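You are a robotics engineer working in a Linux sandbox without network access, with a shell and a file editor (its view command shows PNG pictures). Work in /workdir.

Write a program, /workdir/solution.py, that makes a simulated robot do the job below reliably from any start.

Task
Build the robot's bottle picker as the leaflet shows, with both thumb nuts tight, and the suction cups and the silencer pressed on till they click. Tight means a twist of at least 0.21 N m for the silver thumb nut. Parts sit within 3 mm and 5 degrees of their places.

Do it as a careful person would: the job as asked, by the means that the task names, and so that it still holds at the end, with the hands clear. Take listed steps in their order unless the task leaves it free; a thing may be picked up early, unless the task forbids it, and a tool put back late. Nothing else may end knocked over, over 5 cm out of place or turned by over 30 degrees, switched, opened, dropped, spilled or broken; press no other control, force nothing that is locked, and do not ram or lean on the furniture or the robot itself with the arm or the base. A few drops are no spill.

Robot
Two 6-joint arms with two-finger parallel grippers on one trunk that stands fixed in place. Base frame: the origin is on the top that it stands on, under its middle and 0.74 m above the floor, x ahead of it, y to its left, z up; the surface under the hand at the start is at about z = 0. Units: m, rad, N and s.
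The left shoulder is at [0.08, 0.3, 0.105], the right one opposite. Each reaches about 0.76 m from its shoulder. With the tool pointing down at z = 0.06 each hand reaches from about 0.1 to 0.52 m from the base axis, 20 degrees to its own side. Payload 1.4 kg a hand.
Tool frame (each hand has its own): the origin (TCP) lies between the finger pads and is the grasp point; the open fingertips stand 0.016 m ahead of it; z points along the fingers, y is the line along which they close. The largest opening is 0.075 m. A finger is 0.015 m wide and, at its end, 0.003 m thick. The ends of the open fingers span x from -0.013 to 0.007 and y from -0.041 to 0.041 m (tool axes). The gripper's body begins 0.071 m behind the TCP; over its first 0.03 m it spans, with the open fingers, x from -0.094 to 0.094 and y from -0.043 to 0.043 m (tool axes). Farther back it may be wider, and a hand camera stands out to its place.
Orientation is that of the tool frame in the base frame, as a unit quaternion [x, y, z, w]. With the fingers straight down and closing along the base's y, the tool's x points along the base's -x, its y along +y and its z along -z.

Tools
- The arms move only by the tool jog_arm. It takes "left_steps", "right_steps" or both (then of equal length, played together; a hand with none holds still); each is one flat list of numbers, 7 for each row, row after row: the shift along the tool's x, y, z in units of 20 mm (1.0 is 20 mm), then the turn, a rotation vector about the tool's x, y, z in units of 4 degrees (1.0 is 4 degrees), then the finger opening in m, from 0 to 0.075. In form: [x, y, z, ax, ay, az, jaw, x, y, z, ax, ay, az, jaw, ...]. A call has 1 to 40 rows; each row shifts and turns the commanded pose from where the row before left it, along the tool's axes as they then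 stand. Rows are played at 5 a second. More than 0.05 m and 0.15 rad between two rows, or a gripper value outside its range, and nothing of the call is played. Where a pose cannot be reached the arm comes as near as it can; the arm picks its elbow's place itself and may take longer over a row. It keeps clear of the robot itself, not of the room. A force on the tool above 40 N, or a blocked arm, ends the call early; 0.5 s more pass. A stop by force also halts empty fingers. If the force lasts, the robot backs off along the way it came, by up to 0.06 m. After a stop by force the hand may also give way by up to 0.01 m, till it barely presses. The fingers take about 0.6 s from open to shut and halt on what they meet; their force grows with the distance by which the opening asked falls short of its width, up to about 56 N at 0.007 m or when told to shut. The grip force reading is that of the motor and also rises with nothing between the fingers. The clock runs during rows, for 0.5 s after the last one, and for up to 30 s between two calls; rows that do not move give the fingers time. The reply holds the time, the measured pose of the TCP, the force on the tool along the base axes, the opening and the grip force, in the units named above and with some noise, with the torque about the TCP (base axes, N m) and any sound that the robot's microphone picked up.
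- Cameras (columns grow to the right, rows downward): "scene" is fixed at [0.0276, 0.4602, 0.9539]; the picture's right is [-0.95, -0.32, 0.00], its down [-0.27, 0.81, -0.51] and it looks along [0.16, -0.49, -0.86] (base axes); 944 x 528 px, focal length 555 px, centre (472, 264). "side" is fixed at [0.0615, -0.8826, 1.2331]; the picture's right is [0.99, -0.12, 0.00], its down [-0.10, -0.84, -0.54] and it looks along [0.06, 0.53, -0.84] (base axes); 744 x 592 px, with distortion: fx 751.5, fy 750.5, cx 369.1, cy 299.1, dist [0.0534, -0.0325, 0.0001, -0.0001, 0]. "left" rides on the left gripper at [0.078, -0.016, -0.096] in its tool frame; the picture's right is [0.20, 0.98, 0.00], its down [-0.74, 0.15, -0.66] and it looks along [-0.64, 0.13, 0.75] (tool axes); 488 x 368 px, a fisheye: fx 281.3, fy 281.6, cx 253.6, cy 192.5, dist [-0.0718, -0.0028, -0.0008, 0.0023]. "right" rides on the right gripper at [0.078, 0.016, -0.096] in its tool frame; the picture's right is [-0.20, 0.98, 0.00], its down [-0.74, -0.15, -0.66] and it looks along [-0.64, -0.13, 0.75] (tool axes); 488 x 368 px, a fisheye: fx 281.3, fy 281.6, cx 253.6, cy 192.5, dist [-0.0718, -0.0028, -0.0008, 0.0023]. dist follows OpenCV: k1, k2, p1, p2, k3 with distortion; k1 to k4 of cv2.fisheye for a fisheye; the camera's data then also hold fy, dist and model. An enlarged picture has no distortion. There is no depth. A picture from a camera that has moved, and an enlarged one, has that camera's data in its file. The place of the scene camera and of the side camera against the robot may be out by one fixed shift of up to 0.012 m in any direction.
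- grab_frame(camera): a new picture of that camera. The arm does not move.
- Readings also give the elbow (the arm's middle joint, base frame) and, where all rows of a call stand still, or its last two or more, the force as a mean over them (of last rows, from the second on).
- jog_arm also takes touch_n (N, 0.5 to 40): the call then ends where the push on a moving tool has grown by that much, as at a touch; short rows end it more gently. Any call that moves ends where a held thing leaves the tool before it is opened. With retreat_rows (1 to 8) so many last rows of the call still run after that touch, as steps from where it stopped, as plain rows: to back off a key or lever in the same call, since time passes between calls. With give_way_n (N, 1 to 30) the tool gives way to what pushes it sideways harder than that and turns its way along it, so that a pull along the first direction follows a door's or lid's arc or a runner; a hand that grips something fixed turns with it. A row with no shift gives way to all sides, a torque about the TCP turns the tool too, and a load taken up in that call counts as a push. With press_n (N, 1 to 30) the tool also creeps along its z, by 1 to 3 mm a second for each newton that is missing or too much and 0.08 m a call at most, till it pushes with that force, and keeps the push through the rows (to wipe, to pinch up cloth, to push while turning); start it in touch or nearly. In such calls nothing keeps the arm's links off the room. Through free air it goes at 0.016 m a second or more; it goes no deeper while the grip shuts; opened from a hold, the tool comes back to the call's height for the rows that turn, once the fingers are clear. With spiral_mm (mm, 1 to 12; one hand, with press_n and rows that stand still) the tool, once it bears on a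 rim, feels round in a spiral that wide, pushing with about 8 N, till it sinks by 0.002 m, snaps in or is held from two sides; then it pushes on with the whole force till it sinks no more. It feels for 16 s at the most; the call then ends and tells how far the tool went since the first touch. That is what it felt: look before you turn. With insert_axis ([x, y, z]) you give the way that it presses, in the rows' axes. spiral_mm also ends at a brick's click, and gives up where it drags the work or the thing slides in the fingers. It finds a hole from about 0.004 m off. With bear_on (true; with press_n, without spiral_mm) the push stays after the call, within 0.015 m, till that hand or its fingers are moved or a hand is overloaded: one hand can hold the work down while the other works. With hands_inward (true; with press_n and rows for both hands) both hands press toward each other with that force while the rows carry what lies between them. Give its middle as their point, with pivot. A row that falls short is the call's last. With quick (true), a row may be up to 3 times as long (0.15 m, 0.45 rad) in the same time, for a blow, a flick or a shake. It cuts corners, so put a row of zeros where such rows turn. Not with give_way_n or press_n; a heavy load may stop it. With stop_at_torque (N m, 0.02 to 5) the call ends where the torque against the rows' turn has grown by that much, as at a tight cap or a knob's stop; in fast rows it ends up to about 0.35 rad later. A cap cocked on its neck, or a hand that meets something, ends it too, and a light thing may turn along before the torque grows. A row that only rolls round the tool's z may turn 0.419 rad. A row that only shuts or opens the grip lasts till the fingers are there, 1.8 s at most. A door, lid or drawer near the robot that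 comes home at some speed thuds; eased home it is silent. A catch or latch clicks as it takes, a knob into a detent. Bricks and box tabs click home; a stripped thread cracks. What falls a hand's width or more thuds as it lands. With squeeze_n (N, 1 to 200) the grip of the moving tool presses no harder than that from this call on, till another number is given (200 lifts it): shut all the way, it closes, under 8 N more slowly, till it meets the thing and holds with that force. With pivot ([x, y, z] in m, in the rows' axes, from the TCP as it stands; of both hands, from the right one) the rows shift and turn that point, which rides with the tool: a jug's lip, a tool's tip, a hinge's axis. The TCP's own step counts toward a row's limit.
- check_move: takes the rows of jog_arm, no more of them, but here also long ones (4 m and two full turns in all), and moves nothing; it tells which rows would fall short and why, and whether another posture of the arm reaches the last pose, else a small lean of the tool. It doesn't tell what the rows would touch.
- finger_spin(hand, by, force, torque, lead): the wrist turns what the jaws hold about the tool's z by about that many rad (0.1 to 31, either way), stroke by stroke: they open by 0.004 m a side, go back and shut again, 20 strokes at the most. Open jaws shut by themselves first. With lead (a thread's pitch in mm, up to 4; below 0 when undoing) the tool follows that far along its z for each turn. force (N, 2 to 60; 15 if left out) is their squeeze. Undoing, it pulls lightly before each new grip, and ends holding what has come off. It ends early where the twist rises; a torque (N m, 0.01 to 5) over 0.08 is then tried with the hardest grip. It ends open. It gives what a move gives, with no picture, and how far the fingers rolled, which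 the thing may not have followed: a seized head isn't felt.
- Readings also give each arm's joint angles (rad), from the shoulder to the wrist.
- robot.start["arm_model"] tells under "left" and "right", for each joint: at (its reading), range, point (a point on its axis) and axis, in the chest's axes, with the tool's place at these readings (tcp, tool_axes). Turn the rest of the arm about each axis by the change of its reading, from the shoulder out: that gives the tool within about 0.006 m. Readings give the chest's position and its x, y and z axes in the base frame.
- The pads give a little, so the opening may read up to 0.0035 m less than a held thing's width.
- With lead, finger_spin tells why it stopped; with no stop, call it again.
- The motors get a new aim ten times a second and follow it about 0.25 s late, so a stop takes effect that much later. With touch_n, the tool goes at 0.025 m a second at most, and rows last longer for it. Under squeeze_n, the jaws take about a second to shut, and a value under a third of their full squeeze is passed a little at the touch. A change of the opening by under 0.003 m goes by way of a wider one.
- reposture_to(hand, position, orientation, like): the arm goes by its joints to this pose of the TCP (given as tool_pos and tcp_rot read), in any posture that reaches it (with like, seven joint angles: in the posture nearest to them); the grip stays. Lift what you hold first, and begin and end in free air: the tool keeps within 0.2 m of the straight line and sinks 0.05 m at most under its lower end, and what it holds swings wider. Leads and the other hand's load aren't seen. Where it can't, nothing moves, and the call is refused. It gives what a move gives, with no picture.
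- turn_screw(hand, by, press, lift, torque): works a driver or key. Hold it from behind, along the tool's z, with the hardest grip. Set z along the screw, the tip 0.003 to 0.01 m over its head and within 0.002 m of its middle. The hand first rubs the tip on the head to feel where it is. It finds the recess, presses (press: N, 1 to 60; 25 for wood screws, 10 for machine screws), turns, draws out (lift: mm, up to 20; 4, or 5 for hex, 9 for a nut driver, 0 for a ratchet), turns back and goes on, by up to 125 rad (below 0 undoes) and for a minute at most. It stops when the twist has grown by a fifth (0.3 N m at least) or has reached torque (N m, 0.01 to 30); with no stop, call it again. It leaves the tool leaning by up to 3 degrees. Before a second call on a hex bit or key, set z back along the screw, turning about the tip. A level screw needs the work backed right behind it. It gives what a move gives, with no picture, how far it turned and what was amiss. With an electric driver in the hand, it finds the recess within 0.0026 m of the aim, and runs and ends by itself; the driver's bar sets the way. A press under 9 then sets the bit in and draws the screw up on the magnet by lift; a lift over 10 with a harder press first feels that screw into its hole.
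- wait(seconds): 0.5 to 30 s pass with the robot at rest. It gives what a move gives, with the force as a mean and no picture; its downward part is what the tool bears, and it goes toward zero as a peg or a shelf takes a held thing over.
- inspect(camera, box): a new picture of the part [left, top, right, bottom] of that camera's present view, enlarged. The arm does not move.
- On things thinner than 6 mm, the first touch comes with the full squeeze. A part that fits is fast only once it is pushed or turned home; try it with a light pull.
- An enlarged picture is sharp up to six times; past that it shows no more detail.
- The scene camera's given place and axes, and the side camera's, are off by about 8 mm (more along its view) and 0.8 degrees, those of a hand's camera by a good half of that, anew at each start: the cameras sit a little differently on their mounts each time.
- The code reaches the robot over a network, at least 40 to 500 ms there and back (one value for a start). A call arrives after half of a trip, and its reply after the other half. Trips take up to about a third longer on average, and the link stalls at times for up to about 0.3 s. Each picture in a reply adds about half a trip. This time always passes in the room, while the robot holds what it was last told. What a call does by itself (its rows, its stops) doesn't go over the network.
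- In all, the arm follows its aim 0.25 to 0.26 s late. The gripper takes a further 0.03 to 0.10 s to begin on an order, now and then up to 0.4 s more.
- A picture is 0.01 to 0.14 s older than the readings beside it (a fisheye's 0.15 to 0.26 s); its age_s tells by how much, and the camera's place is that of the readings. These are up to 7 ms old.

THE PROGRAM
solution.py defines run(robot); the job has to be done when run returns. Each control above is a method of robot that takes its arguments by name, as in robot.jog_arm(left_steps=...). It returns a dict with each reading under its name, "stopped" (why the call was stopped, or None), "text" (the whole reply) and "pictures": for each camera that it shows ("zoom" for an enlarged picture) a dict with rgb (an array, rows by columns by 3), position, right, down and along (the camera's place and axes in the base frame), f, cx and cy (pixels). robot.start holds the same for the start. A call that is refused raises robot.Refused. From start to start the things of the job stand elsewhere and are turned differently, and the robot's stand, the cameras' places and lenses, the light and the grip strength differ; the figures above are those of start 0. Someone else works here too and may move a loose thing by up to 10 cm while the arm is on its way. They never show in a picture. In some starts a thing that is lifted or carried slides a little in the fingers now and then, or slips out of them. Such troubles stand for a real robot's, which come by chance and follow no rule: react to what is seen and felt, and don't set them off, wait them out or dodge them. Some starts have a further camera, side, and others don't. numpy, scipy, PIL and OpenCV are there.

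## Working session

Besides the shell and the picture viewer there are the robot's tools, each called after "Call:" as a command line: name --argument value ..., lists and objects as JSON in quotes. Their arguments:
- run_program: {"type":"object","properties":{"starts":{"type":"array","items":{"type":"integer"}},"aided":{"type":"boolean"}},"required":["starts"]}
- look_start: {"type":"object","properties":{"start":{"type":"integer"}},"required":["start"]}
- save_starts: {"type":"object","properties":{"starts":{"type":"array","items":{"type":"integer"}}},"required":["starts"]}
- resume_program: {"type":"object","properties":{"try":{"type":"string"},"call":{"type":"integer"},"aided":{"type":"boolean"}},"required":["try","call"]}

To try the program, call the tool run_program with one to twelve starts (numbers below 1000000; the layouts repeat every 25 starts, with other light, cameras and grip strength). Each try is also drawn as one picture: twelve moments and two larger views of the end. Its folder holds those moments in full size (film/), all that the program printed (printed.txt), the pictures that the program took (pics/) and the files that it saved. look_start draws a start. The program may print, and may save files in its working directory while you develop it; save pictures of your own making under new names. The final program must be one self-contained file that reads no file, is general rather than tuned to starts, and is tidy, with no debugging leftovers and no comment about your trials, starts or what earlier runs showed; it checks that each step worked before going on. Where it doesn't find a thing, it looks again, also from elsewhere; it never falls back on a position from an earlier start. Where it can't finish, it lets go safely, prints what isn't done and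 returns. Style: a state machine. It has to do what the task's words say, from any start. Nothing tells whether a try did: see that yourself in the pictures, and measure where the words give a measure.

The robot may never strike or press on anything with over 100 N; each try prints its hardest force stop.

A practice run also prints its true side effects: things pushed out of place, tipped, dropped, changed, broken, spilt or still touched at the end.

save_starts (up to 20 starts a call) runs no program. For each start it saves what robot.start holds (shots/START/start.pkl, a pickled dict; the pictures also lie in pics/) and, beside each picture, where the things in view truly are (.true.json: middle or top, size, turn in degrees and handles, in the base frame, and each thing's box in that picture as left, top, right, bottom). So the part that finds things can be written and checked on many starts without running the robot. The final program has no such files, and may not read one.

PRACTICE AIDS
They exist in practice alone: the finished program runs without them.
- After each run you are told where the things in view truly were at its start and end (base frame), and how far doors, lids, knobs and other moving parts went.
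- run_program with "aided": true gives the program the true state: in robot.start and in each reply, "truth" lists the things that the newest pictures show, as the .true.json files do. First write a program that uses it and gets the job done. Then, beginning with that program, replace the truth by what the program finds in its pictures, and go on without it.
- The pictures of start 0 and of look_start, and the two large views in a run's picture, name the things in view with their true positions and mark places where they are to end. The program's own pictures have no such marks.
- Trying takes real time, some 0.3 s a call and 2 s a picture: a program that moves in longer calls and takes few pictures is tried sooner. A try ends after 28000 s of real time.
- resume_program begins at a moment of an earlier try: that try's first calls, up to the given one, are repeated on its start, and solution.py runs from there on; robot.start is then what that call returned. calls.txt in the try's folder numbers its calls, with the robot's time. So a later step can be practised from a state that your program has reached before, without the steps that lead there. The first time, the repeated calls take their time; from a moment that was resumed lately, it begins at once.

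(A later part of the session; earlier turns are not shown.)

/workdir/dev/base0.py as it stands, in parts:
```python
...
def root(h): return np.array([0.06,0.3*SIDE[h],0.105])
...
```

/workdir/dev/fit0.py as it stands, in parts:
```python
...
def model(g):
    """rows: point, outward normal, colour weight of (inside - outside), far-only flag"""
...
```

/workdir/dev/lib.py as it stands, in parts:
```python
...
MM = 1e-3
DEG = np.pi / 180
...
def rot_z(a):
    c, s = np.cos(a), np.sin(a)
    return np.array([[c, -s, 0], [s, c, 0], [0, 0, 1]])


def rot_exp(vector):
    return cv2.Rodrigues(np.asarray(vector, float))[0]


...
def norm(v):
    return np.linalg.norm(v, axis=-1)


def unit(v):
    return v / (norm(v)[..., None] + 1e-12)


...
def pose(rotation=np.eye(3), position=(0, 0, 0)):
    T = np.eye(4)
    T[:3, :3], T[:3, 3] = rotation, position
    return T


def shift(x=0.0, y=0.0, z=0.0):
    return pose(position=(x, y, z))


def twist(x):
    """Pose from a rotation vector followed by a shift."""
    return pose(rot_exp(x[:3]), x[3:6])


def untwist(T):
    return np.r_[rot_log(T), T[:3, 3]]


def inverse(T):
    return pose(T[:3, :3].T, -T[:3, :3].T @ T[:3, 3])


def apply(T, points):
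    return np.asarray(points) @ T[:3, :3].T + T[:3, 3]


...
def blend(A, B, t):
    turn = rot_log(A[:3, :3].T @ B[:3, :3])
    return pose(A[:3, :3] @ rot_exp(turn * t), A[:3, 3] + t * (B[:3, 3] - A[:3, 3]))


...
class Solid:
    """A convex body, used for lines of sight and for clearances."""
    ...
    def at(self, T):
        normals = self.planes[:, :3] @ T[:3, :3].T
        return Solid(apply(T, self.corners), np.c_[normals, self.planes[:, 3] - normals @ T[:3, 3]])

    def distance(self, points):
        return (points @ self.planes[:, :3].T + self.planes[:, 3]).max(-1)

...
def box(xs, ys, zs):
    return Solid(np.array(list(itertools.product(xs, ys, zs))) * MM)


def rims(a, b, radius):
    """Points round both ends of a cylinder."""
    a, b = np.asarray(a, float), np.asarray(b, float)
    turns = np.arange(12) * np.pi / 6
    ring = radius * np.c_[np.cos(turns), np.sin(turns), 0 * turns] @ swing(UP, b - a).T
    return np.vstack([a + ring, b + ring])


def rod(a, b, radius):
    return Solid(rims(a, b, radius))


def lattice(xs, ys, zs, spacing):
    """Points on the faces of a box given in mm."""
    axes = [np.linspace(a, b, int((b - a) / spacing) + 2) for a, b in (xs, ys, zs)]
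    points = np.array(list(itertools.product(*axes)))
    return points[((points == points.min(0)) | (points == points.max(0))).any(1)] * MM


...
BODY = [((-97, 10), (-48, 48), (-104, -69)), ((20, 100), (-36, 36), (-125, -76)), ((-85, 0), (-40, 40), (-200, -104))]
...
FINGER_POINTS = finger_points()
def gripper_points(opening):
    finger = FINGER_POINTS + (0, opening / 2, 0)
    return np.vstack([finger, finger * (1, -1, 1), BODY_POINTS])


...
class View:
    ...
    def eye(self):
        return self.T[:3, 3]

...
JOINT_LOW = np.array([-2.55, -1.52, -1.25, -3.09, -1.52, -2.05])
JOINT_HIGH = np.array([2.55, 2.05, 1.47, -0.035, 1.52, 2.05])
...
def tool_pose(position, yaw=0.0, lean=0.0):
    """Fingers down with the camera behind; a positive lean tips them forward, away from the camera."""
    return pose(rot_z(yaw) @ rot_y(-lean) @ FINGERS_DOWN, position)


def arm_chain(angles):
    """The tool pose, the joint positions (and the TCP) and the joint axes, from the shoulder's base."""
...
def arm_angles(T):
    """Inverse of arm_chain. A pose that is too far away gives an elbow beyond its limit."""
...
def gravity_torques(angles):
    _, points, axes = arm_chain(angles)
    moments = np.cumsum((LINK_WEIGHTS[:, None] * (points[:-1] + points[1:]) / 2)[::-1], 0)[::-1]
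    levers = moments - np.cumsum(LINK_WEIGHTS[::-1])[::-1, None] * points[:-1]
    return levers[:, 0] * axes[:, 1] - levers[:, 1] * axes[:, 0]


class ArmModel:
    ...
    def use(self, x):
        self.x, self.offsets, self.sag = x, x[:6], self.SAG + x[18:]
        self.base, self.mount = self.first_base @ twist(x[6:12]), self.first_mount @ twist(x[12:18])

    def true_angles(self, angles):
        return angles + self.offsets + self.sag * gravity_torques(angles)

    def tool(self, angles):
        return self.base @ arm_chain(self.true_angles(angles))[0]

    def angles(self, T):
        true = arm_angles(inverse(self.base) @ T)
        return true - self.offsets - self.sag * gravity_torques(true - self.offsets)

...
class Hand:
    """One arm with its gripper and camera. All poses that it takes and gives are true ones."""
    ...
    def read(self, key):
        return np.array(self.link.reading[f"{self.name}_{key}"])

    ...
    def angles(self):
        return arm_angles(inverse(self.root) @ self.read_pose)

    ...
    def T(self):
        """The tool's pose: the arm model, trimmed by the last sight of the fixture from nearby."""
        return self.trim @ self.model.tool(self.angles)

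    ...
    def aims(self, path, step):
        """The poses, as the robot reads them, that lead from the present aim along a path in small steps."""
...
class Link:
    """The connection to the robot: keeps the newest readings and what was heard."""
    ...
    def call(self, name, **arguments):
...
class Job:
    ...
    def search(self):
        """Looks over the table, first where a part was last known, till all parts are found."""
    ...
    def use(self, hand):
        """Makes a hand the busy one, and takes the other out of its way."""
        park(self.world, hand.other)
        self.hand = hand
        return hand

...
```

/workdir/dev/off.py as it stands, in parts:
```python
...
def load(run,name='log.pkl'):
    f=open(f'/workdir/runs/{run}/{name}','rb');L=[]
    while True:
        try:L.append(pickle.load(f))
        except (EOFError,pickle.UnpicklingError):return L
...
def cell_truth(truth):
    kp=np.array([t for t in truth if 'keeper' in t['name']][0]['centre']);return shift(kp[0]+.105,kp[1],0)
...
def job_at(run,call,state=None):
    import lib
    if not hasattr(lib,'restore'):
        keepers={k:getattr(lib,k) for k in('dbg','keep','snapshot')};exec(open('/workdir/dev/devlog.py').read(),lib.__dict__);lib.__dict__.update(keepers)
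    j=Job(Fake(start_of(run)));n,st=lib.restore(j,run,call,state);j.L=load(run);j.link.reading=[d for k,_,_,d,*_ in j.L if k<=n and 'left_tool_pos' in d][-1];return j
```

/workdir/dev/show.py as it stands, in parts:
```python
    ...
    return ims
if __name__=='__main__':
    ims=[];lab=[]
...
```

```bash
cd /workdir && cat > dev/cmd.py <<'E'
"""true commanded pose by integrating the rows"""
from off import *
def commanded(run):
    L=load(run);out=[];rp=lambda d,h:pose(Rotation.from_quat(d[h+'_tcp_rot']).as_matrix(),d[h+'_tool_pos'])
    A={h:rp(L[0][3],h) for h in('left','right')};root={'left':shift(.06,.3,.105),'right':shift(.06,-.3,.105)}
    for n,name,kw,d,*_ in L:
        if name!='jog_arm':continue
        for h in A:
            if h+'_steps' in kw:
                P=[A[h]]
                for x in np.reshape(kw[h+'_steps'],(-1,7)):P.append(P[-1]@twist(np.r_[x[3:6]*4*DEG,x[:3]*.02]))
                A[h]=P[-1];R=rp(d,h)
                if 'measured one' in d['text']:A[h]=R
                elif d['stopped'] or 'out of reach' in d['text']:A[h]=min((blend(a,b,t) for a,b in zip(P,P[1:]) for t in np.linspace(0,1,13)),key=lambda T:norm(untwist(inverse(R)@T)*(.1,.1,.1,1,1,1)))
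                out.append((n,h,arm_angles(inverse(root[h])@A[h]),arm_angles(inverse(root[h])@R),A[h],R,d,kw))
    return out
E
python3 - <<'E'
import sys;sys.path.insert(0,'dev')
from off import *
exec(open('dev/cmd.py').read())
np.set_printoptions(precision=3)
for n,h,c,r,A,R,d,kw in commanded('011_start6'):
    if h=='left' and c[3]>-.3 and n<127: print(n,len(kw['left_steps'])//7,c,r-c,d['left_ft_torque'])
E
```

```text
2 4 [-0.003  0.43  -0.217 -0.219 -0.006  0.009] [0. 0. 0. 0. 0. 0.] [-0.01, 0.03, 0.02]
4 4 [-0.003  0.43  -0.217 -0.219 -0.006  0.009] [0. 0. 0. 0. 0. 0.] [0.02, 0.0, -0.01]
6 6 [-0.288  0.096  0.038 -0.149  0.     0.   ] [ 0.005  0.008 -0.011  0.01  -0.001 -0.   ] [-0.01, 0.0, -0.03]
8 16 [-1.121  0.667 -0.665 -0.149  0.018 -0.937] [-0.01  -0.006  0.005 -0.011  0.003  0.013] [-0.04, 0.0, 0.05]
12 16 [ 0.401 -0.266  0.354 -0.224  0.02  -0.898] [-0.006 -0.    -0.005  0.001 -0.001 -0.003] [0.01, -0.03, -0.01]
16 8 [-0.938  0.641 -0.626 -0.168  0.015  1.086] [-0.001 -0.007  0.015 -0.016 -0.001 -0.01 ] [-0.06, -0.02, -0.01]
18 26 [ 1.449  0.142 -0.022 -0.249  0.026 -0.023] [-0.002  0.004 -0.012  0.01  -0.002  0.001] [-0.03, -0.01, 0.02]
57 14 [-0.001  0.295 -0.255 -0.177  0.013 -0.025] [ 0.004  0.004 -0.016  0.005  0.001  0.007] [0.0, 0.0, -0.01]
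61 13 [ 0.139  0.162 -0.087 -0.211  0.014  1.23 ] [ 0.     0.001  0.001  0.003  0.    -0.007] [-0.02, 0.03, -0.02]
122 6 [-0.861  0.558 -0.474 -0.238  0.019  0.048] [ 0.007 -0.016  0.027 -0.021 -0.005 -0.008] [0.0, 0.0, -0.02]
124 20 [-0.82   0.932 -0.991 -0.093  0.02  -1.567] [ 0.    -0.041  0.085 -0.169 -0.005  0.002] [-0.19, -0.18, -0.02]
125 1 [-0.821  0.969 -1.157  0.     0.023 -1.566] [ 0.004 -0.049  0.098 -0.306 -0.006  0.   ] [-0.44, -0.42, 0.02]
126 6 [-0.821  0.969 -1.157  0.     0.023 -1.566] [-0.    -0.102  0.233 -0.282 -0.008 -0.002] [-0.43, -0.4, 0.0]
```

```bash
cd /workdir && python3 - <<'E'
import sys;sys.path.insert(0,'dev')
from off import *
np.set_printoptions(precision=3)
j=job_at('011_start6',250);h=j.hands[0];L=j.L
C=cell_truth(L[0][3]['truth'])
for n,name,kw,d,*_ in L:
    if n in(2,6,8,10,12,14,16,18,57,61,122,124,125,126,130,131,133) and 'left_tool_pos' in d:
        j.link.reading=d;T=h.model.tool(h.angles);e=np.array(d['left_elbow'])-(.06,.3,.105)
        print(n,h.angles[:4],'A',h.model.true_angles(h.angles)[3].round(3),'B',arm_angles(inverse(h.root)@C@T)[:4],'elbow',np.arctan2(e[1],e[0]).round(3),np.arctan2(np.hypot(*e[:2])-.02,e[2]).round(3))
E
cat runs/011_start6/calls.txt | sed -n 122,134p | cut -c1-100; ls runs/011_start6/film
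```

```text
2 [-0.    0.43 -0.22 -0.22] A -0.081 B [ 0.01  0.57 -0.4  -0.04] elbow 0.021 0.428
6 [-0.28  0.1   0.03 -0.14] A -0.001 B [-0.25  0.23 -0.08 -0.01] elbow -0.28 0.101
8 [-1.13  0.66 -0.66 -0.16] A -0.018 B [-1.05  0.75 -0.76  0.01] elbow -1.133 0.652
10 [-1.43  0.06  0.17 -0.37] A -0.225 B [-1.3   0.09  0.18 -0.26] elbow -1.398 0.063
12 [ 0.4  -0.27  0.35 -0.22] A -0.082 B [ 0.34 -0.16  0.3  -0.14] elbow -2.718 0.114
14 [-1.04 -0.15  0.38 -0.38] A -0.233 B [-0.92 -0.08  0.35 -0.27] elbow 2.14 0.003
16 [-0.94  0.63 -0.61 -0.18] A -0.042 B [-0.87  0.76 -0.76  0.  ] elbow -0.952 0.642
18 [ 1.45  0.15 -0.03 -0.24] A -0.099 B [ 1.35  0.15 -0.02 -0.13] elbow 1.456 0.159
57 [ 0.    0.3  -0.27 -0.17] A -0.032 B [ 0.01  0.44 -0.43 -0.01] elbow -0.011 0.286
61 [ 0.14  0.16 -0.09 -0.21] A -0.067 B [ 0.13  0.29 -0.21 -0.07] elbow 0.142 0.17
122 [-0.85  0.54 -0.45 -0.26] A -0.118 B [-0.79  0.66 -0.58 -0.09] elbow -0.859 0.532
124 [-0.82  0.89 -0.91 -0.26] A -0.117 B [-0.76  1.14 -1.33  0.07] elbow -0.817 0.892
125 [-0.82  0.92 -1.06 -0.31] A -0.158 B [-0.76  1.1  -1.33 -0.05] elbow -0.822 0.915
126 [-0.82  0.87 -0.92 -0.28] A -0.135 B [-0.76  1.11 -1.33  0.04] elbow -0.81 0.87
130 [-0.82  0.82 -0.79 -0.23] A -0.084 B [-0.76  1.04 -1.15  0.07] elbow -0.831 0.807
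131 [-0.82  0.81 -0.71 -0.22] A -0.081 B [-0.76  0.99 -0.98  0.03] elbow -0.815 0.811
133 [-0.37 -0.3   0.62 -0.71] A -0.566 B [-0.31 -0.17  0.56 -0.63] elbow 2.817 0.151
122 245.1 s jog_arm
123 245.5 s inspect
124 251.4 s jog_arm
125 253.0 s jog_arm
126 254.1 s jog_arm
127 255.9 s jog_arm
128 257.5 s jog_arm
129 257.9 s inspect
130 259.9 s jog_arm
131 262.2 s jog_arm
132 263.7 s jog_arm
133 270.7 s jog_arm
134 271.1 s inspect
00_0s.png
01_30s.png
02_62s.png
03_96s.png
04_127s.png
05_159s.png
06_198s.png
07_251s.png
08_323s.png
09_424s.png
10_526s.png
11_637s.png
```

View /workdir/runs/011_start6/film/07_251s.png

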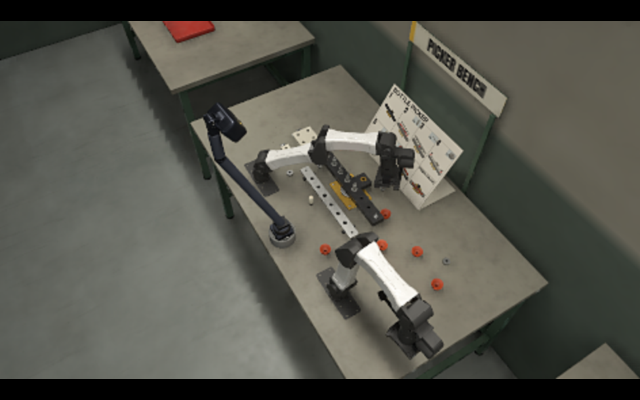

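```bash
cd /workdir && cat > /tmp/ab.py <<'E'
import sys;sys.path.insert(0,'/workdir/dev')
from off import *
np.set_printoptions(precision=3)
def fit(h,C,kind):
    m=h.model;S=m.sightings;nom=inverse(C)@h.root
    sig=np.r_[.05,.2,.2,.2,.1,.1, .02,.02,.02,.04,.04,.04,[.007]*3,[.006]*3,1e-6,.002,.004,.01,.01,1e-6]
    if kind=='AB': sig=np.r_[sig,.04,.04,.04]
    def tool(x,q):
        if kind=='A': return nom@twist(x[6:12])@arm_chain(q+x[:6]+(m.SAG+x[18:24])*gravity_torques(q))[0]
        if kind=='B':
            q=arm_angles(shift(*x[9:12])@arm_chain(q)[0]);return nom@pose(rot_exp(x[6:9]))@arm_chain(q+x[:6]+(m.SAG+x[18:24])*gravity_torques(q+x[:6]))[0]
        if kind=='AB':
            q=arm_angles(shift(*x[24:27])@arm_chain(q)[0]);return nom@twist(x[6:12])@arm_chain(q+x[:6]+(m.SAG+x[18:24])*gravity_torques(q+x[:6]))[0]
    def res(x):
        M=m.first_mount@twist(x[12:18])
        return np.concatenate([x/sig]+[w@untwist(c@tool(x,q)@M) for q,l,c,w in S]+[w@untwist(mo@M) for mo,w in m.mount_sightings])
    s=least_squares(res,np.zeros(len(sig)),x_scale=sig);r=res(s.x)
    print(kind,len(S),'chi',(r[len(sig):]**2).sum().round(1),'off',s.x[:6],'base',s.x[6:12],s.x[24:],'sag',(m.SAG+s.x[18:24])[1:5]*1e3)
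for run,call,k in(('011_start6',253,0),('011_start2',331,1),('011_start10',400,0)):
    j=job_at(run,call);C=cell_truth(j.L[0][3]['truth'])
    for kind in('A','B','AB'):fit(j.hands[k],C,kind)
E
python3 /tmp/ab.py
```

```text
A 21 chi 110.8 off [ 0.01 -0.01 -0.    0.14 -0.02  0.02] base [ 0.01 -0.    0.    0.03  0.   -0.01] [] sag [ 0.66  1.39 13.33 -3.95]
B 21 chi 125.8 off [ 0.01 -0.01  0.    0.15 -0.02  0.02] base [ 0.01 -0.01  0.    0.04 -0.   -0.01] [] sag [ 1.48  1.   10.47  1.57]
AB 21 chi 88.3 off [ 0.01 -0.01 -0.02  0.15 -0.02  0.02] base [ 0.01 -0.    0.    0.02 -0.01 -0.06] [0.02 0.01 0.05] sag [ 1.01  4.23 10.34  0.47]
A 24 chi 99.8 off [ 0.   -0.   -0.01  0.06 -0.   -0.01] base [-0.   -0.01  0.    0.01 -0.   -0.01] [] sag [ 1.06  0.7   3.33 10.06]
B 24 chi 104.0 off [ 0.   -0.   -0.01  0.06 -0.   -0.02] base [-0.   -0.01  0.    0.01 -0.   -0.01] [] sag [ 1.2   1.01  2.17 10.19]
AB 24 chi 94.0 off [ 0.    0.   -0.04  0.06 -0.   -0.01] base [-0.   -0.01  0.    0.01 -0.   -0.05] [0.   0.   0.04] sag [ 1.06  6.14  3.3  10.71]Traceback (most recent call last):
  File "/tmp/ab.py", line 20, in <module>
    j=job_at(run,call);C=cell_truth(j.L[0][3]['truth'])
  File "/workdir/dev/off.py", line 51, in job_at
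    j=Job(Fake(start_of(run)));n,st=lib.restore(j,run,call,state);j.L=load(run);j.link.reading=[d for k,_,_,d,*_ in j.L if k<=n and 'left_tool_pos' in d][-1];return j
                                    ~~~~~~~~~~~^^^^^^^^^^^^^^^^^^
  File "<string>", line 31, in restore
EOFError: Ran out of input
```

```bash
cd /workdir && cat > exp/guard.py <<'E'
def run(robot):
    import pickle
    rng=np.random.default_rng(1);out=[];s=robot.start
    for k in range(500):
        h='left';root=shift(.06,.3,.105)
        P=pose(Rotation.from_quat(s[h+'_tcp_rot']).as_matrix(),s[h+'_tool_pos'])
        while True:
            b=rng.uniform(-2.2,2.2);roll=rng.uniform(-2,2);lean=rng.choice([0,0,0,15,-15,-25,25,-35])*DEG;z=rng.uniform(.015,.16);r=rng.uniform(.07,.2)
            A=tool_pose(root[:3,3]*(1,1,0)+rot_z(b)@(.25,0,z),b+roll,lean)
            B=tool_pose(root[:3,3]*(1,1,0)+rot_z(b)@(r,0,z),b+roll,lean)
            if k>=350:
                a=rng.uniform(-.8,2.5);p=rot_z(a)@(r,0,z);b=np.arctan2(p[1]-.3,p[0]-.06)
                B=tool_pose(p,b+roll,lean);A=shift(*rot_z(a)@(.24-r,0,0))@B
                if norm((A-root)[:2,3])<.2:continue
            elif norm(A[:2,3])<.2:continue
            qs=[arm_angles(inverse(root)@T) for T in(A,B)]
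            if all((q>JOINT_LOW+.05).all() and (q<JOINT_HIGH-.05).all() for q in qs):break
        q0=arm_angles(inverse(root)@P);path=[P]+[root@arm_chain(q0+(qs[0]-q0)*t)[0] for t in(.33,.66,1)]+[B]
        steps=[float(v) for a,c in zip(path,path[1:]) for x in [untwist(inverse(a)@c)] for v in(*x[3:]/.02,*x[:3]/4/DEG,.05)]
        try: r_=robot.check_move(left_steps=steps);t=r_['text']
        except robot.Refused as e: t='REFUSED '+str(e)
        if k<2:print(t[:600],list(r_))
        out.append((A,B,t))
    pickle.dump(out,open('guard.pkl','wb'))
E
python3 dev/build.py exp/guard.py
```

```text
(no output)
```

Call:
run_program --starts '[0,6]' --aided true

```text
start 0: the program ran to its end; ended at 205 s after 500 calls; force stops 0; side effects: none; picture: runs/012_start0/film.png
truly, at the start (base frame, m): cup stem middle [0.174, 0.203, 0.027], turned -23.0 degrees; cup stem middle [0.439, 0.091, 0.027], turned 93.0 degrees; cup stem middle [0.108, 0.146, 0.027], turned 88.0 degrees; cup stem middle [0.111, -0.007, 0.027], turned 45.0 degrees; cup stem middle [0.43, 0.313, 0.027], turned 26.0 degrees; cup stem middle [0.234, 0.357, 0.027], turned -108.0 degrees; keeper plate middle [0.23, -0.05, 0.016], turned -90.0 degrees; suction cup middle [0.456, -0.295, 0.014], turned -176.0 degrees; suction cup middle [0.243, -0.549, 0.014], turned 97.0 degrees; suction cup middle [0.35, -0.451, 0.014], turned -30.0 degrees; suction cup middle [0.144, -0.071, 0.014], turned 141.0 degrees; suction cup middle [0.402, -0.231, 0.014], turned -88.0 degrees; suction cup middle [0.376, -0.31, 0.014], turned 66.0 degrees; silver thumb nut middle [0.383, 0.153, 0.008], turned -97.0 degrees; silver thumb nut middle [0.29, -0.386, 0.008], turned -110.0 degrees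; exhaust silencer middle [0.416, 0.051, 0.026], turned 44.0 degrees
truly, at the end (base frame, m): cup stem middle [0.174, 0.203, 0.027], turned -23.0 degrees; cup stem middle [0.439, 0.091, 0.027], turned 93.0 degrees; cup stem middle [0.108, 0.146, 0.027], turned 88.0 degrees; cup stem middle [0.111, -0.007, 0.027], turned 45.0 degrees; cup stem middle [0.43, 0.313, 0.027], turned 26.0 degrees; cup stem middle [0.234, 0.357, 0.027], turned -108.0 degrees; keeper plate middle [0.23, -0.05, 0.016], turned -90.0 degrees; suction cup middle [0.456, -0.295, 0.014], turned -176.0 degrees; suction cup middle [0.243, -0.549, 0.014], turned 97.0 degrees; suction cup middle [0.35, -0.451, 0.014], turned -30.0 degrees; suction cup middle [0.144, -0.071, 0.014], turned 141.0 degrees; suction cup middle [0.402, -0.231, 0.014], turned -88.0 degrees; suction cup middle [0.376, -0.31, 0.014], turned 66.0 degrees; silver thumb nut middle [0.383, 0.153, 0.008], turned -97.0 degrees; silver thumb nut middle [0.29, -0.386, 0.008], turned -110.0 degrees; exhaust silencer middle [0.416, 0.051, 0.026], turned 44.0 degrees
every row is in reach ['stopped', 'text', 'every row is in reach', 'truth', 'pictures']
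left hand would fall short: row 4 (row 4: the arm would meet the robot's body; short by 0.012 m and 0.0 rad; no clear posture reaches the last pose from here; it does with the tool turned by [0.07, 0.244, 0.052] rad about the base axes) ['stopped', 'text', 'left hand would fall short', 'truth', 'pictures']

start 6: the program ran to its end; ended at 198 s after 500 calls; force stops 0; side effects: none; picture: runs/012_start6/film.png
truly, at the start (base frame, m): cup stem middle [0.089, 0.448, 0.027], turned 8.0 degrees; cup stem middle [0.4, 0.455, 0.027], turned -169.0 degrees; cup stem middle [0.452, -0.01, 0.027], turned -76.0 degrees; cup stem middle [0.294, 0.223, 0.027], turned 53.0 degrees; cup stem middle [0.394, 0.151, 0.027], turned 112.0 degrees; cup stem middle [0.425, 0.367, 0.027], turned 33.0 degrees; keeper plate middle [0.23, 0.05, 0.016], turned -90.0 degrees; suction cup middle [0.385, -0.122, 0.014], turned -55.0 degrees; suction cup middle [0.368, -0.459, 0.014], turned -6.0 degrees; suction cup middle [0.104, -0.139, 0.014], turned 21.0 degrees; suction cup middle [0.388, -0.317, 0.014], turned -126.0 degrees; suction cup middle [0.249, -0.299, 0.014], turned 43.0 degrees; suction cup middle [0.293, -0.23, 0.014], turned -5.0 degrees; silver thumb nut middle [0.169, 0.252, 0.008], turned -132.0 degrees; silver thumb nut middle [0.46, -0.4, 0.008], turned -58.0 degrees; exhaust silencer middle [0.168, 0.075, 0.026], turned 135.0 degrees
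truly, at the end (base frame, m): cup stem middle [0.089, 0.448, 0.027], turned 8.0 degrees; cup stem middle [0.4, 0.455, 0.027], turned -169.0 degrees; cup stem middle [0.452, -0.01, 0.027], turned -76.0 degrees; cup stem middle [0.294, 0.223, 0.027], turned 53.0 degrees; cup stem middle [0.394, 0.151, 0.027], turned 112.0 degrees; cup stem middle [0.425, 0.367, 0.027], turned 33.0 degrees; keeper plate middle [0.23, 0.05, 0.016], turned -90.0 degrees; suction cup middle [0.385, -0.122, 0.014], turned -55.0 degrees; suction cup middle [0.368, -0.459, 0.014], turned -6.0 degrees; suction cup middle [0.104, -0.139, 0.014], turned 21.0 degrees; suction cup middle [0.388, -0.317, 0.014], turned -126.0 degrees; suction cup middle [0.249, -0.299, 0.014], turned 43.0 degrees; suction cup middle [0.293, -0.23, 0.014], turned -5.0 degrees; silver thumb nut middle [0.169, 0.252, 0.008], turned -132.0 degrees; silver thumb nut middle [0.46, -0.4, 0.008], turned -58.0 degrees; exhaust silencer middle [0.168, 0.075, 0.026], turned 135.0 degrees
every row is in reach ['stopped', 'text', 'every row is in reach', 'truth', 'pictures']
left hand would fall short: row 4 (row 4: the arm would meet the robot's body; short by 0.012 m and 0.0 rad; no clear posture reaches the last pose from here; it does with the tool turned by [0.07, 0.244, 0.052] rad about the base axes) ['stopped', 'text', 'left hand would fall short', 'truth', 'pictures']
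```

```bash
cd /workdir && cat > /tmp/g.py <<'E'
import sys,re;sys.path.insert(0,'/workdir/dev')
from off import *
import collections
np.set_printoptions(precision=2)
G=[pickle.load(open(f'/workdir/runs/012_start{s}/guard.pkl','rb')) for s in(0,6)]
print(sum(a[2]==b[2] for a,b in zip(*G)))
print(collections.Counter(re.sub(r'short by.*','',t) for A,B,t in G[0]))
root=shift(.06,.3,.105);D=[]
for k,(A,B,t) in enumerate(G[0]):
    m=re.search(r'row 4: the arm would meet the robot.s body; short by ([0-9.]+) m',t)
    if 'every' in t: D.append((k,B,0,None))
    elif m and 'row 3' not in t and 'row 2' not in t:
        s=float(m.group(1));D.append((k,B,1,blend(B,A,s/norm((A-B)[:3,3]))))
def feats(T):
    P=apply(T,gripper_points(.05));q=arm_angles(inverse(root)@T);_,pts,ax=arm_chain(q);pts=apply(root,pts)
    col=rod((.06,.3,0),(.06,.3,.14),.048);up=rod(pts[1],pts[2],.04);mast=[rod((0,0,0),(0,0,.09),.054),rod((0,0,.05),(-.16,0,.55),.035)]
    return np.array([col.distance(P).min(),up.distance(P).min(),min(m.distance(P).min() for m in mast)])*1e3,q
if __name__=='__main__':
  print('boundary');
  for k,B,hit,E in D:
    if hit and (k%4==0 or k>=350):f,q=feats(E);print(k,f.round(),q,(E[2,3]*1e3).round())
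  print('free')
  for k,B,hit,E in sorted(D,key=lambda d:feats(d[1])[0].min()):
    f,q=feats(B)
    if not hit and f.min()<-5:print(k,f.round(),q)
E
python3 /tmp/g.py
```

```text
378
Counter({'every row is in reach': 333, "left hand would fall short: row 4 (row 4: the arm would meet the robot's body; ": 150, "left hand would fall short: row 2, 3, 4 (row 2: the arm would meet the robot's body; ": 16, "left hand would fall short: row 3, 4 (row 3: the arm would meet the robot's body; ": 1})
boundary
20 [ 67.  57. 360.] [ 0.86  0.07  0.8  -0.43  0.44 -0.73] 42.0
28 [ 24.  20. 279.] [ 1.3  -0.25  0.77 -0.18  0.27 -0.65] 89.0
32 [ 21. -13. 235.] [ 1.25 -0.57  0.75 -0.18 -0.    0.41] 103.0
40 [ 13.  15. 125.] [-1.02 -0.75  0.71 -0.13 -0.2  -0.85] 123.0
44 [ 17. -28. 174.] [-0.38 -0.59  0.82 -0.22 -0.    0.32] 87.0
68 [-26. -18. 142.] [-1.07 -0.91  1.   -0.42  0.29  0.68] 67.0
72 [ -3.  -3. 242.] [ 2.23 -0.63  0.84 -0.59 -0.21 -0.49] 87.0
88 [ 28.  19. 311.] [ 0.82 -0.09  0.8  -0.2   0.35 -0.55] 78.0
116 [  4.   0. 282.] [ 1.54 -0.63  0.79 -0.58 -0.09 -0.2 ] 102.0
132 [ -2.  -1. 257.] [ 1.19 -0.74  1.01 -0.59  0.3   0.72] 52.0
152 [ 44.  31. 304.] [ 2.09 -0.5   0.95 -0.5   0.26  1.41] 37.0
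164 [ -8.  -2. 102.] [-0.89 -0.67  0.87 -0.41 -0.16 -0.64] 78.0
168 [  9.  -1. 298.] [ 1.68 -0.2   0.79 -0.59 -0.   -0.17] 37.0
172 [ 20.  18. 282.] [ 1.34 -0.54  0.77 -0.22 -0.   -0.91] 95.0
184 [ 17.  16. 296.] [ 0.91 -0.47  0.9  -0.43 -0.   -0.74] 53.0
196 [ -1.  -7. 124.] [-0.72 -0.83  0.79 -0.31 -0.27 -0.65] 113.0
204 [ 65.  47. 352.] [ 1.31 -0.29  0.92 -0.63 -0.   -1.15] 22.0
212 [-12. -13. 152.] [-0.78 -0.71  0.85 -0.57  0.07  0.16] 94.0
216 [37. 33. 70.] [-1.25 -0.4   0.83 -0.43 -0.   -0.83] 61.0
244 [ 61.  42. 328.] [ 1.75 -0.39  0.94 -0.55 -0.   -1.41] 32.0
260 [  3.  -6. 303.] [ 1.22 -0.24  0.79 -0.55 -0.   -0.28] 43.0
288 [ 42.  34. 136.] [-0.22  0.02  0.81 -0.33 -0.37  0.6 ] 53.0
292 [23. 18. 67.] [-1.1  -0.61  0.82 -0.22  0.44  1.54] 86.0
300 [ 22.  18. 146.] [-0.79 -0.6   0.83 -0.23 -0.   -1.28] 85.0
312 [ 75.  60. 372.] [ 1.1  -0.07  1.   -0.73  0.58 -1.21] 23.0
316 [ 20.  21. 309.] [ 1.72 -0.35  0.82 -0.46 -0.    0.63] 56.0
320 [ 19.  16. 260.] [ 1.43 -0.54  0.76 -0.21 -0.    0.65] 98.0
324 [ 57.  38. 334.] [ 2.07 -0.34  0.91 -0.57 -0.    1.  ] 33.0
332 [  9.  -2. 243.] [-0.05 -0.02  0.74 -0.46  0.02 -0.08] 30.0
348 [ 41. -16. 247.] [ 1.09 -0.5   0.68 -0.18 -0.   -0.09] 111.0
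351 [246. 183. -16.] [-1.57  0.38  0.24 -0.61  0.26 -1.53] 33.0
352 [147. 130.  -2.] [-1.39  0.18  0.49 -0.67 -0.   -0.86] 19.0
358 [91. 72.  3.] [-1.38  0.14  0.52 -0.66 -0.    0.39] 23.0
359 [140.  78.  -0.] [-1.56  0.4   0.01 -0.17  0.08 -0.31] 83.0
362 [223. 176.   2.] [-1.44  0.33  0.25 -0.58 -0.   -1.15] 31.0
382 [177. 163. -12.] [-1.41  0.02  0.23 -0.34  0.25  1.22] 121.0
401 [167. 136.  -6.] [-1.62  0.2   0.26 -0.31  0.22 -0.96] 86.0
405 [132. 126.  -2.] [-1.41 -0.09  0.5  -0.31  0.42  1.82] 81.0
408 [135. 113. -11.] [-1.6   0.23  0.55 -0.51  0.35 -0.89] 29.0
428 [91. 80.  1.] [-1.46 -0.13  0.69 -0.99  0.09  0.2 ] 50.0
429 [223. 154.  -2.] [-1.47  0.25 -0.17 -0.21  0.23  1.06] 154.0
431 [220. 172.  -3.] [-1.48  0.25  0.01 -0.54  0.34  0.86] 116.0
435 [209. 136.  11.] [-1.55  0.45  0.03 -0.22  0.35 -0.91] 79.0
436 [238. 181.  -5.] [-1.47  0.4   0.21 -0.61 -0.   -1.17] 16.0
442 [153. 136.  10.] [-1.43  0.13  0.45 -0.59 -0.   -0.93] 41.0
444 [210. 186.   2.] [-1.45  0.28  0.35 -0.91 -0.34 -0.87] 21.0
449 [198. 172.  -2.] [-1.55  0.16  0.38 -0.53 -0.   -1.42] 53.0
450 [178. 107.  13.] [-1.47  0.57  0.08 -0.29  0.27 -0.63] 27.0
469 [174. 149.  -3.] [-1.5   0.31  0.28 -0.85 -0.03 -0.1 ] 26.0
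470 [169. 155. -18.] [-1.34  0.03  0.34 -0.38 -0.    1.3 ] 94.0
472 [89. 73. 15.] [-1.68 -0.06  0.96 -0.75  0.6  -1.32] 30.0
473 [232. 153.  -1.] [-1.59  0.55 -0.01 -0.38  0.21 -0.9 ] 31.0
477 [134. 105.   4.] [-1.42  0.3   0.35 -0.65 -0.   -0.03] 17.0
480 [142. 128.  -2.] [-1.53  0.04  0.38 -0.85 -0.07 -0.16] 87.0
485 [283. 182.   5.] [-1.58  0.49 -0.03 -0.47 -0.   -1.54] 41.0
489 [190. 162. -19.] [-1.72  0.17  0.38 -0.44  0.6  -1.37] 102.0
free
120 [ 13. -37. 249.] [ 2.15 -0.34  0.8  -0.2  -0.06  0.22]
100 [ 19. -34. 185.] [ 0.01 -0.6   0.82 -0.22 -0.    0.23]
225 [-10. -31. 219.] [ 0.42 -0.18  0.87 -0.43 -0.05  0.19]
153 [ 23. -30. 261.] [ 1.76 -0.27  0.76 -0.23 -0.06  0.22]
89 [ -9. -24. 167.] [-0.25  0.11  0.9  -0.42 -0.18  0.26]
483 [201. 167. -22.] [-1.37  0.24  0.31 -0.43  0.42  1.87]
97 [ 21. -20. 184.] [-0.31 -0.96  0.66 -0.12 -0.13 -0.29]
438 [260. 179. -17.] [-1.41  0.44  0.11 -0.56 -0.    1.31]
314 [ 11. -15. 178.] [-0.06  0.12  0.78 -0.31 -0.19  0.27]
295 [ 27. -15. 130.] [-1.09 -0.83  0.69 -0.27  0.15  0.33]
463 [171. 143. -12.] [-1.5   0.22  0.22 -0.66  0.15  0.58]
434 [192. 172. -11.] [-1.35  0.07  0.18 -0.25 -0.    1.67]
141 [ 19. -11.  83.] [-1.24 -0.55  0.81 -0.26 -0.   -0.45]
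479 [198. 157.  -9.] [-1.73  0.22  0.13 -0.16  0.58 -1.22]
275 [ 24.  -9. 221.] [ 0.46 -0.4   0.72 -0.32 -0.    0.36]
399 [233. 182.  -6.] [-1.26  0.33  0.32 -0.64 -0.    1.37]
94 [  2.  -5. 224.] [ 0.3  -0.24  0.87 -0.63 -0.    0.39]
447 [138. 128.  -5.] [-1.67 -0.14  0.53 -0.57  0.4   1.13]
```

```bash
cd /workdir && cat > /tmp/g2.py <<'E'
exec(open('/tmp/g.py').read().replace("__name__=='__main__'","0").replace('print(','(lambda *a:0)('))
own=[(k,B,hit,E) for k,B,hit,E in D if k<350]
def geo(T):
    q=arm_angles(inverse(root)@T);_,pts,ax=arm_chain(q);pts=apply(root,pts)-(.06,.3,0);P=apply(T,gripper_points(.05))-(.06,.3,0)
    nf=2*len(FINGER_POINTS);n1=len(lattice(*BODY[0],20));n2=len(lattice(*BODY[1],20))
    grp=[P[:nf],P[nf:nf+n1],P[nf+n1:nf+n1+n2],P[nf+n1+n2:]]
    return q,pts,grp
foot=box((-38,38),(-102,102),(0,25))
for k,B,hit,E in sorted([o for o in own if o[2]],key=lambda o:geo(o[3])[0][5])[::2]:
    q,pts,grp=geo(E);up=rod(pts[1],pts[2],.04)
    print(k,q,'z',round(E[2,3]*1e3),'r',[int(norm(g[:,:2]).min()*1e3) for g in grp],'up',[int(up.distance(g).min()*1e3) for g in grp],'foot',[int(foot.distance(g).min()*1e3) for g in grp[:3]])
E
python3 /tmp/g2.py
```

```text
293 [ 0.54 -0.48  1.   -0.46 -0.26 -1.8 ] z 25 r [83, 85, 118, 93] up [23, 25, 52, 40] foot [37, 63, 52]
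298 [ 1.55 -0.61  0.83 -0.23 -0.26 -1.57] z 79 r [71, 73, 93, 81] up [18, 29, 47, 56] foot [36, 118, 101]
134 [ 0.33 -0.61  0.84 -0.22 -0.   -1.48] z 85 r [70, 72, 98, 79] up [17, 30, 59, 57] foot [43, 128, 135]
244 [ 1.75 -0.39  0.94 -0.55 -0.   -1.41] z 32 r [108, 110, 128, 118] up [42, 42, 67, 63] foot [14, 76, 83]
300 [-0.79 -0.6   0.83 -0.23 -0.   -1.28] z 85 r [69, 71, 88, 79] up [18, 29, 51, 55] foot [43, 128, 135]
312 [ 1.1  -0.07  1.   -0.73  0.58 -1.21] z 23 r [122, 124, 138, 132] up [60, 62, 81, 72] foot [13, 16, 72]
204 [ 1.31 -0.29  0.92 -0.63 -0.   -1.15] z 22 r [114, 115, 126, 125] up [46, 48, 63, 66] foot [25, 65, 72]
9 [ 1.17 -0.4   0.8  -0.39 -0.   -1.08] z 69 r [100, 101, 110, 111] up [42, 48, 59, 72] foot [28, 113, 120]
2 [-1.31 -0.55  0.79 -0.24 -0.   -1.03] z 90 r [67, 68, 78, 78] up [18, 29, 43, 56] foot [48, 133, 140]
119 [-0.64 -0.3   0.96 -0.4   0.36 -0.93] z 51 r [77, 79, 91, 89] up [19, 22, 42, 41] foot [43, 48, 103]
172 [ 1.34 -0.54  0.77 -0.22 -0.   -0.91] z 95 r [66, 66, 71, 77] up [18, 29, 38, 58] foot [53, 138, 145]
282 [-0.38 -0.47  0.9  -0.43 -0.   -0.87] z 53 r [78, 78, 77, 90] up [18, 21, 28, 47] foot [50, 96, 103]
40 [-1.02 -0.75  0.71 -0.13 -0.2  -0.85] z 123 r [44, 36, 37, 35] up [15, 33, 22, 60] foot [81, 162, 145]
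216 [-1.25 -0.4   0.83 -0.43 -0.   -0.83] z 61 r [94, 93, 85, 106] up [33, 38, 37, 63] foot [20, 105, 112]
297 [-1.19 -0.54  0.74 -0.2  -0.   -0.75] z 102 r [65, 63, 56, 76] up [16, 32, 27, 61] foot [61, 146, 153]
20 [ 0.86  0.07  0.8  -0.43  0.44 -0.73] z 42 r [113, 115, 119, 135] up [57, 58, 59, 72] foot [18, 48, 90]
28 [ 1.3  -0.25  0.77 -0.18  0.27 -0.65] z 89 r [71, 74, 73, 95] up [20, 25, 31, 53] foot [47, 85, 141]
164 [-0.89 -0.67  0.87 -0.41 -0.16 -0.64] z 78 r [78, 67, 38, 58] up [26, 29, -2, 51] foot [36, 117, 100]
13 [ 1.37 -0.73  0.83 -0.3  -0.15 -0.62] z 94 r [64, 53, 28, 43] up [21, 26, -3, 54] foot [51, 132, 116]
342 [-1.41  0.08  0.77 -0.34  0.36 -0.56] z 49 r [100, 105, 93, 130] up [41, 45, 35, 69] foot [20, 47, 97]
17 [ 1.   -0.58  0.83 -0.47 -0.13 -0.53] z 80 r [102, 90, 37, 79] up [45, 49, -5, 71] foot [40, 119, 102]
73 [ 1.26 -0.35  0.86 -0.5  -0.   -0.5 ] z 47 r [106, 103, 47, 115] up [39, 41, 0, 65] foot [7, 90, 97]
246 [ 0.16 -0.47  0.87 -0.63 -0.12 -0.48] z 57 r [126, 114, 46, 102] up [60, 60, -1, 76] foot [90, 95, 79]
115 [ 0.43 -0.29  0.86 -0.57 -0.   -0.47] z 35 r [117, 114, 50, 126] up [50, 52, 0, 73] foot [76, 78, 85]
247 [ 1.21 -0.23  0.9  -0.67 -0.   -0.46] z 16 r [123, 120, 54, 132] up [54, 52, 1, 70] foot [15, 60, 67]
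114 [-0.06 -0.24  0.84 -0.59 -0.   -0.41] z 34 r [129, 126, 52, 137] up [62, 64, 0, 83] foot [87, 84, 84]
186 [ 2.13 -0.59  0.84 -0.65 -0.17 -0.39] z 84 r [135, 118, 38, 89] up [77, 78, 0, 92] foot [56, 117, 85]
273 [ 0.63  0.14  0.81 -0.38  0.24 -0.36] z 29 r [74, 98, 55, 127] up [34, 39, 0, 64] foot [-5, 54, 78]
281 [ 0.62 -0.25  0.78 -0.53 -0.   -0.32] z 49 r [135, 132, 48, 142] up [65, 72, -5, 90] foot [60, 92, 99]
260 [ 1.22 -0.24  0.79 -0.55 -0.   -0.28] z 43 r [140, 136, 49, 146] up [67, 75, -6, 91] foot [25, 87, 94]
116 [ 1.54 -0.63  0.79 -0.58 -0.09 -0.2 ] z 102 r [137, 119, 29, 88] up [81, 86, 0, 102] foot [65, 135, 103]
168 [ 1.68 -0.2   0.79 -0.59 -0.   -0.17] z 37 r [150, 146, 56, 156] up [77, 82, 0, 98] foot [47, 80, 87]
205 [ 1.06 -0.01  0.71 -0.27  0.07 -0.14] z 57 r [88, 120, 41, 144] up [39, 61, -15, 84] foot [15, 68, 109]
289 [ 1.74 -0.45  0.99 -0.97 -0.06 -0.13] z 33 r [170, 152, 62, 120] up [88, 85, 18, 94] foot [69, 65, 34]
1 [-0.94 -0.03  0.73 -0.45  0.03 -0.11] z 34 r [122, 140, 55, 159] up [65, 79, -2, 96] foot [19, 66, 88]
348 [ 1.09 -0.5   0.68 -0.18 -0.   -0.09] z 111 r [95, 90, 5, 100] up [31, 56, -16, 81] foot [70, 155, 162]
129 [-0.04 -0.74  0.74 -0.43 -0.04 -0.08] z 124 r [113, 94, 9, 62] up [66, 78, -3, 96] foot [100, 157, 125]
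278 [-0.27 -0.49  0.78 -0.55 -0.   -0.  ] z 82 r [144, 130, 37, 115] up [76, 85, 0, 103] foot [95, 121, 104]
179 [-0.43 -0.53  0.89 -0.8   0.03  0.06] z 66 r [164, 146, 56, 114] up [95, 90, 6, 103] foot [96, 99, 67]
254 [ 0.55 -0.27  0.82 -0.55 -0.    0.1 ] z 41 r [138, 134, 44, 144] up [67, 71, -7, 89] foot [57, 85, 92]
265 [ 2.22 -0.54  0.85 -0.31 -0.    0.25] z 73 r [81, 77, 4, 87] up [21, 29, -35, 55] foot [32, 117, 124]
178 [ 0.43 -0.5   1.01 -0.76  0.08  0.3 ] z 27 r [123, 111, 21, 96] up [56, 47, -13, 60] foot [56, 65, 49]
122 [-0.19 -0.68  1.02 -0.75  0.15  0.34] z 47 r [120, 103, 18, 72] up [54, 43, -12, 55] foot [84, 80, 49]
130 [ 1.94 -0.14  0.7  -0.31 -0.1   0.36] z 66 r [105, 115, 47, 135] up [44, 57, 0, 81] foot [24, 87, 119]
32 [ 1.25 -0.57  0.75 -0.18 -0.    0.41] z 103 r [69, 65, 17, 76] up [14, 33, -13, 62] foot [61, 146, 153]
67 [ 0.91 -0.2   0.74 -0.17 -0.23  0.52] z 88 r [76, 81, 62, 105] up [19, 30, 20, 59] foot [45, 84, 140]
288 [-0.22  0.02  0.81 -0.33 -0.37  0.6 ] z 53 r [91, 95, 91, 119] up [33, 36, 36, 59] foot [18, 71, 102]
131 [ 0.45 -0.24  0.76 -0.17 -0.26  0.61] z 90 r [72, 75, 70, 97] up [18, 27, 29, 55] foot [48, 86, 142]
316 [ 1.72 -0.35  0.82 -0.46 -0.    0.63] z 56 r [104, 102, 66, 115] up [41, 45, 20, 69] foot [15, 100, 107]
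68 [-1.07 -0.91  1.   -0.42  0.29  0.68] z 67 r [58, 41, 20, 18] up [10, 8, -17, 25] foot [24, 99, 68]
241 [ 2.23  0.03  0.83 -0.53 -0.29  0.71] z 21 r [112, 114, 107, 135] up [55, 56, 52, 72] foot [14, 47, 73]
132 [ 1.19 -0.74  1.01 -0.59  0.3   0.72] z 52 r [85, 70, 45, 51] up [33, 19, -1, 35] foot [21, 85, 53]
142 [-0.38 -0.14  0.9  -0.47 -0.33  0.83] z 38 r [93, 94, 103, 110] up [33, 36, 47, 54] foot [8, 64, 89]
217 [ 1.19 -0.32  0.95 -0.63 -0.    0.86] z 20 r [100, 99, 93, 111] up [38, 35, 34, 52] foot [12, 64, 71]
34 [ 0.57 -0.68  1.12 -0.71  0.35  0.9 ] z 18 r [81, 69, 61, 60] up [55, 27, 15, 20] foot [24, 51, 22]
177 [ 0.27 -0.58  1.07 -0.63  0.23  1.05] z 17 r [74, 70, 77, 74] up [47, 19, 19, 23] foot [39, 55, 39]
250 [ 1.64 -0.01  0.97 -0.69 -0.56  1.09] z 20 r [121, 123, 135, 131] up [63, 64, 77, 74] foot [15, 25, 69]
79 [ 0.05 -0.63  0.83 -0.3   0.24  1.16] z 84 r [68, 66, 77, 73] up [18, 24, 34, 51] foot [56, 123, 106]
198 [-0.31 -0.49  0.9  -0.31 -0.24  1.18] z 73 r [77, 79, 93, 87] up [20, 27, 53, 49] foot [31, 89, 126]
152 [ 2.09 -0.5   0.95 -0.5   0.26  1.41] z 37 r [91, 93, 106, 101] up [31, 32, 39, 49] foot [16, 75, 59]
292 [-1.1  -0.61  0.82 -0.22  0.44  1.54] z 86 r [71, 73, 86, 81] up [17, 27, 39, 54] foot [44, 119, 87]
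51 [-0.18 -0.58  0.87 -0.28 -0.    1.62] z 74 r [76, 78, 114, 86] up [19, 30, 69, 56] foot [49, 117, 124]
```

```bash
cd /workdir && cat > /tmp/g3.py <<'E'
exec(open('/tmp/g.py').read().replace("__name__=='__main__'","0").replace('print(','(lambda *a:0)('))
mast=[rod((0,0,0),(0,0,.09),.054),rod((0,0,.05),(-.16,0,.55),.035)]
for hz,hc in((5,.07),(20,.07),(20,.09),(35,.07)):
  tent=Solid(np.vstack([box((-38,38),(-102,102),(0,hz)).corners,rims((0,0,0),(0,0,hc),.048)])).at(shift(.06,.3,0))
  def f(T):
    P=apply(T,gripper_points(.075));q=arm_angles(inverse(root)@T);_,pts,ax=arm_chain(q);pts=apply(root,pts)
    up=rod(pts[1]-.04*unit(pts[2]-pts[1]),pts[2],.04)
    return np.array([tent.distance(P).min(),up.distance(P).min(),min(m.distance(P).min() for m in mast)])*1e3
  F=np.array([f(E) for k,B,hit,E in D if hit]);Fr=np.array([f(B) for k,B,hit,E in D if not hit])
  print(hz,hc,[np.percentile(F.min(1)[F.argmin(1)==c],[0,25,50,75,90,100]).round().tolist() for c in range(3)],'free<5',(Fr.min(1)<5).sum(),'free<10',(Fr.min(1)<10).sum())
E
python3 /tmp/g3.py
```

```text
5 0.07 [[-8.0, 8.0, 16.0, 20.0, 24.0, 25.0], [-36.0, -6.0, -1.0, 4.0, 8.0, 39.0], [-19.0, -10.0, -7.0, -2.0, 6.0, 15.0]] free<5 51 free<10 69
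20 0.07 [[-8.0, 6.0, 11.0, 19.0, 22.0, 37.0], [-36.0, -7.0, -2.0, 2.0, 6.0, 28.0], [-19.0, -10.0, -7.0, -2.0, 6.0, 15.0]] free<5 51 free<10 69
20 0.09 [[-8.0, 6.0, 11.0, 18.0, 19.0, 32.0], [-36.0, -7.0, -2.0, 2.0, 5.0, 8.0], [-19.0, -10.0, -7.0, -2.0, 6.0, 15.0]] free<5 51 free<10 71
35 0.07 [[-8.0, 4.0, 7.0, 12.0, 16.0, 29.0], [-36.0, -7.0, -2.0, 2.0, 6.0, 9.0], [-19.0, -10.0, -7.0, -2.0, 6.0, 15.0]] free<5 52 free<10 72
```

```bash
cd /workdir && sed -i 's/^for hz,hc in.*/for hz,hc in((45,38),(55,38),(45,45),(65,38)):/; s/^  tent=.*/  tent=box((-hc,hc),(-104,104),(0,hz)).at(shift(.06,.3,0))/' /tmp/g3.py && python3 /tmp/g3.py
```

```text
45 38 [[-4.0, 1.0, 3.0, 8.0, 10.0, 21.0], [-36.0, -7.0, -2.0, 2.0, 6.0, 9.0], [-19.0, -10.0, -7.0, -2.0, 6.0, 15.0]] free<5 53 free<10 76
55 38 [[-4.0, -1.0, 1.0, 4.0, 8.0, 11.0], [-36.0, -7.0, -2.0, 2.0, 5.0, 9.0], [-19.0, -10.0, -7.0, -2.0, 6.0, 15.0]] free<5 60 free<10 81
45 45 [[-11.0, -1.0, 2.0, 7.0, 9.0, 16.0], [-36.0, -7.0, -2.0, 2.0, 6.0, 9.0], [-19.0, -10.0, -7.0, -2.0, 6.0, 15.0]] free<5 55 free<10 80
65 38 [[-6.0, -2.0, -1.0, 2.0, 4.0, 8.0], [-36.0, -8.0, -3.0, 2.0, 5.0, 8.0], [-19.0, -10.0, -7.0, -2.0, 6.0, 15.0]] free<5 64 free<10 87
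```

```bash
cd /workdir
cat > exp/sync.py <<'E'
def run(robot):
    link=Link(robot);h=Hand(link,'left',np.eye(4));h.model.SAG=h.model.SAG*0;h.model.use(h.model.x)
    def rep(tag):print(tag,'lag',untwist(inverse(h.aim)@h.read_pose)/MM,h.angles,round(link.reading['t'],1),link.reading['text'].split('\n')[0][:130] if 'reach' in link.reading['text'] else '')
    def raw(*path,step=.03):
        a=h.aims(path,step);a+=a[-1:]*2;ch=[untwist(inverse(p)@q) for p,q in zip(a,a[1:])]
        r=link.call('jog_arm',left_steps=[float(v) for x in ch for v in(*(x[3:]/.02),*(x[:3]/(4*DEG)),h.jaw)]);h.aim=a[-1]
        import re
        m=re.search(r'can: row (\d+)',r['text'])
        if m: h.aim=a[int(m.group(1))];print([l for l in r['text'].split('\n') if 'reach' in l],[k for k in r if 'reach' in k])
    def sync(T):
        try:
            r=link.call('reposture_to',hand='left',position=T[:3,3].tolist(),orientation=Rotation.from_matrix(T[:3,:3]).as_quat().tolist(),like=list(link.reading['left_joint angles']));h.aim=T
            print([l for l in r['text'].split('\n') if not l.startswith(('left_','right_','chest','t:'))])
        except Trouble as e:print(e)
    A=tool_pose((.3,.3,.16));h.jaw=.02
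    raw(A);rep('free');sync(h.read_pose);rep('noop');raw(shift(z=.01)@A);rep('after')
    raw(tool_pose((.15,.3,.16)));rep('guard');raw(A);rep('back')
    sync(A);rep('sync')
    raw(tool_pose((.15,.3,.16)));rep('guard');sync(h.read_pose);rep('sync here');raw(A);rep('back')
    sync(A)
    for jaw in(.075,.005):
        h.jaw=jaw;raw(tool_pose((.25,.3,.1),1.57));raw(tool_pose((.1,.3,.1),1.57),step=.01);rep('finger guard %g %s'%(jaw,h.read('tool_pos')*1e3));h.aim=h.read_pose;raw(tool_pose((.25,.3,.1),1.57));rep('back');h.aim=h.read_pose
    raw(A);B=h.root@arm_chain(np.array([.9,.932,-.991,-.093,.02,-1.567]))[0]
    C=h.root@arm_chain(np.array([.9,.3,-.1,-.3,.02,-1.567]))[0]
    raw(C);raw(B);rep('far');sync(h.read_pose);rep('sync here');raw(C);rep('back')
E
python3 dev/build.py exp/sync.py
```

```text
(no output)
```

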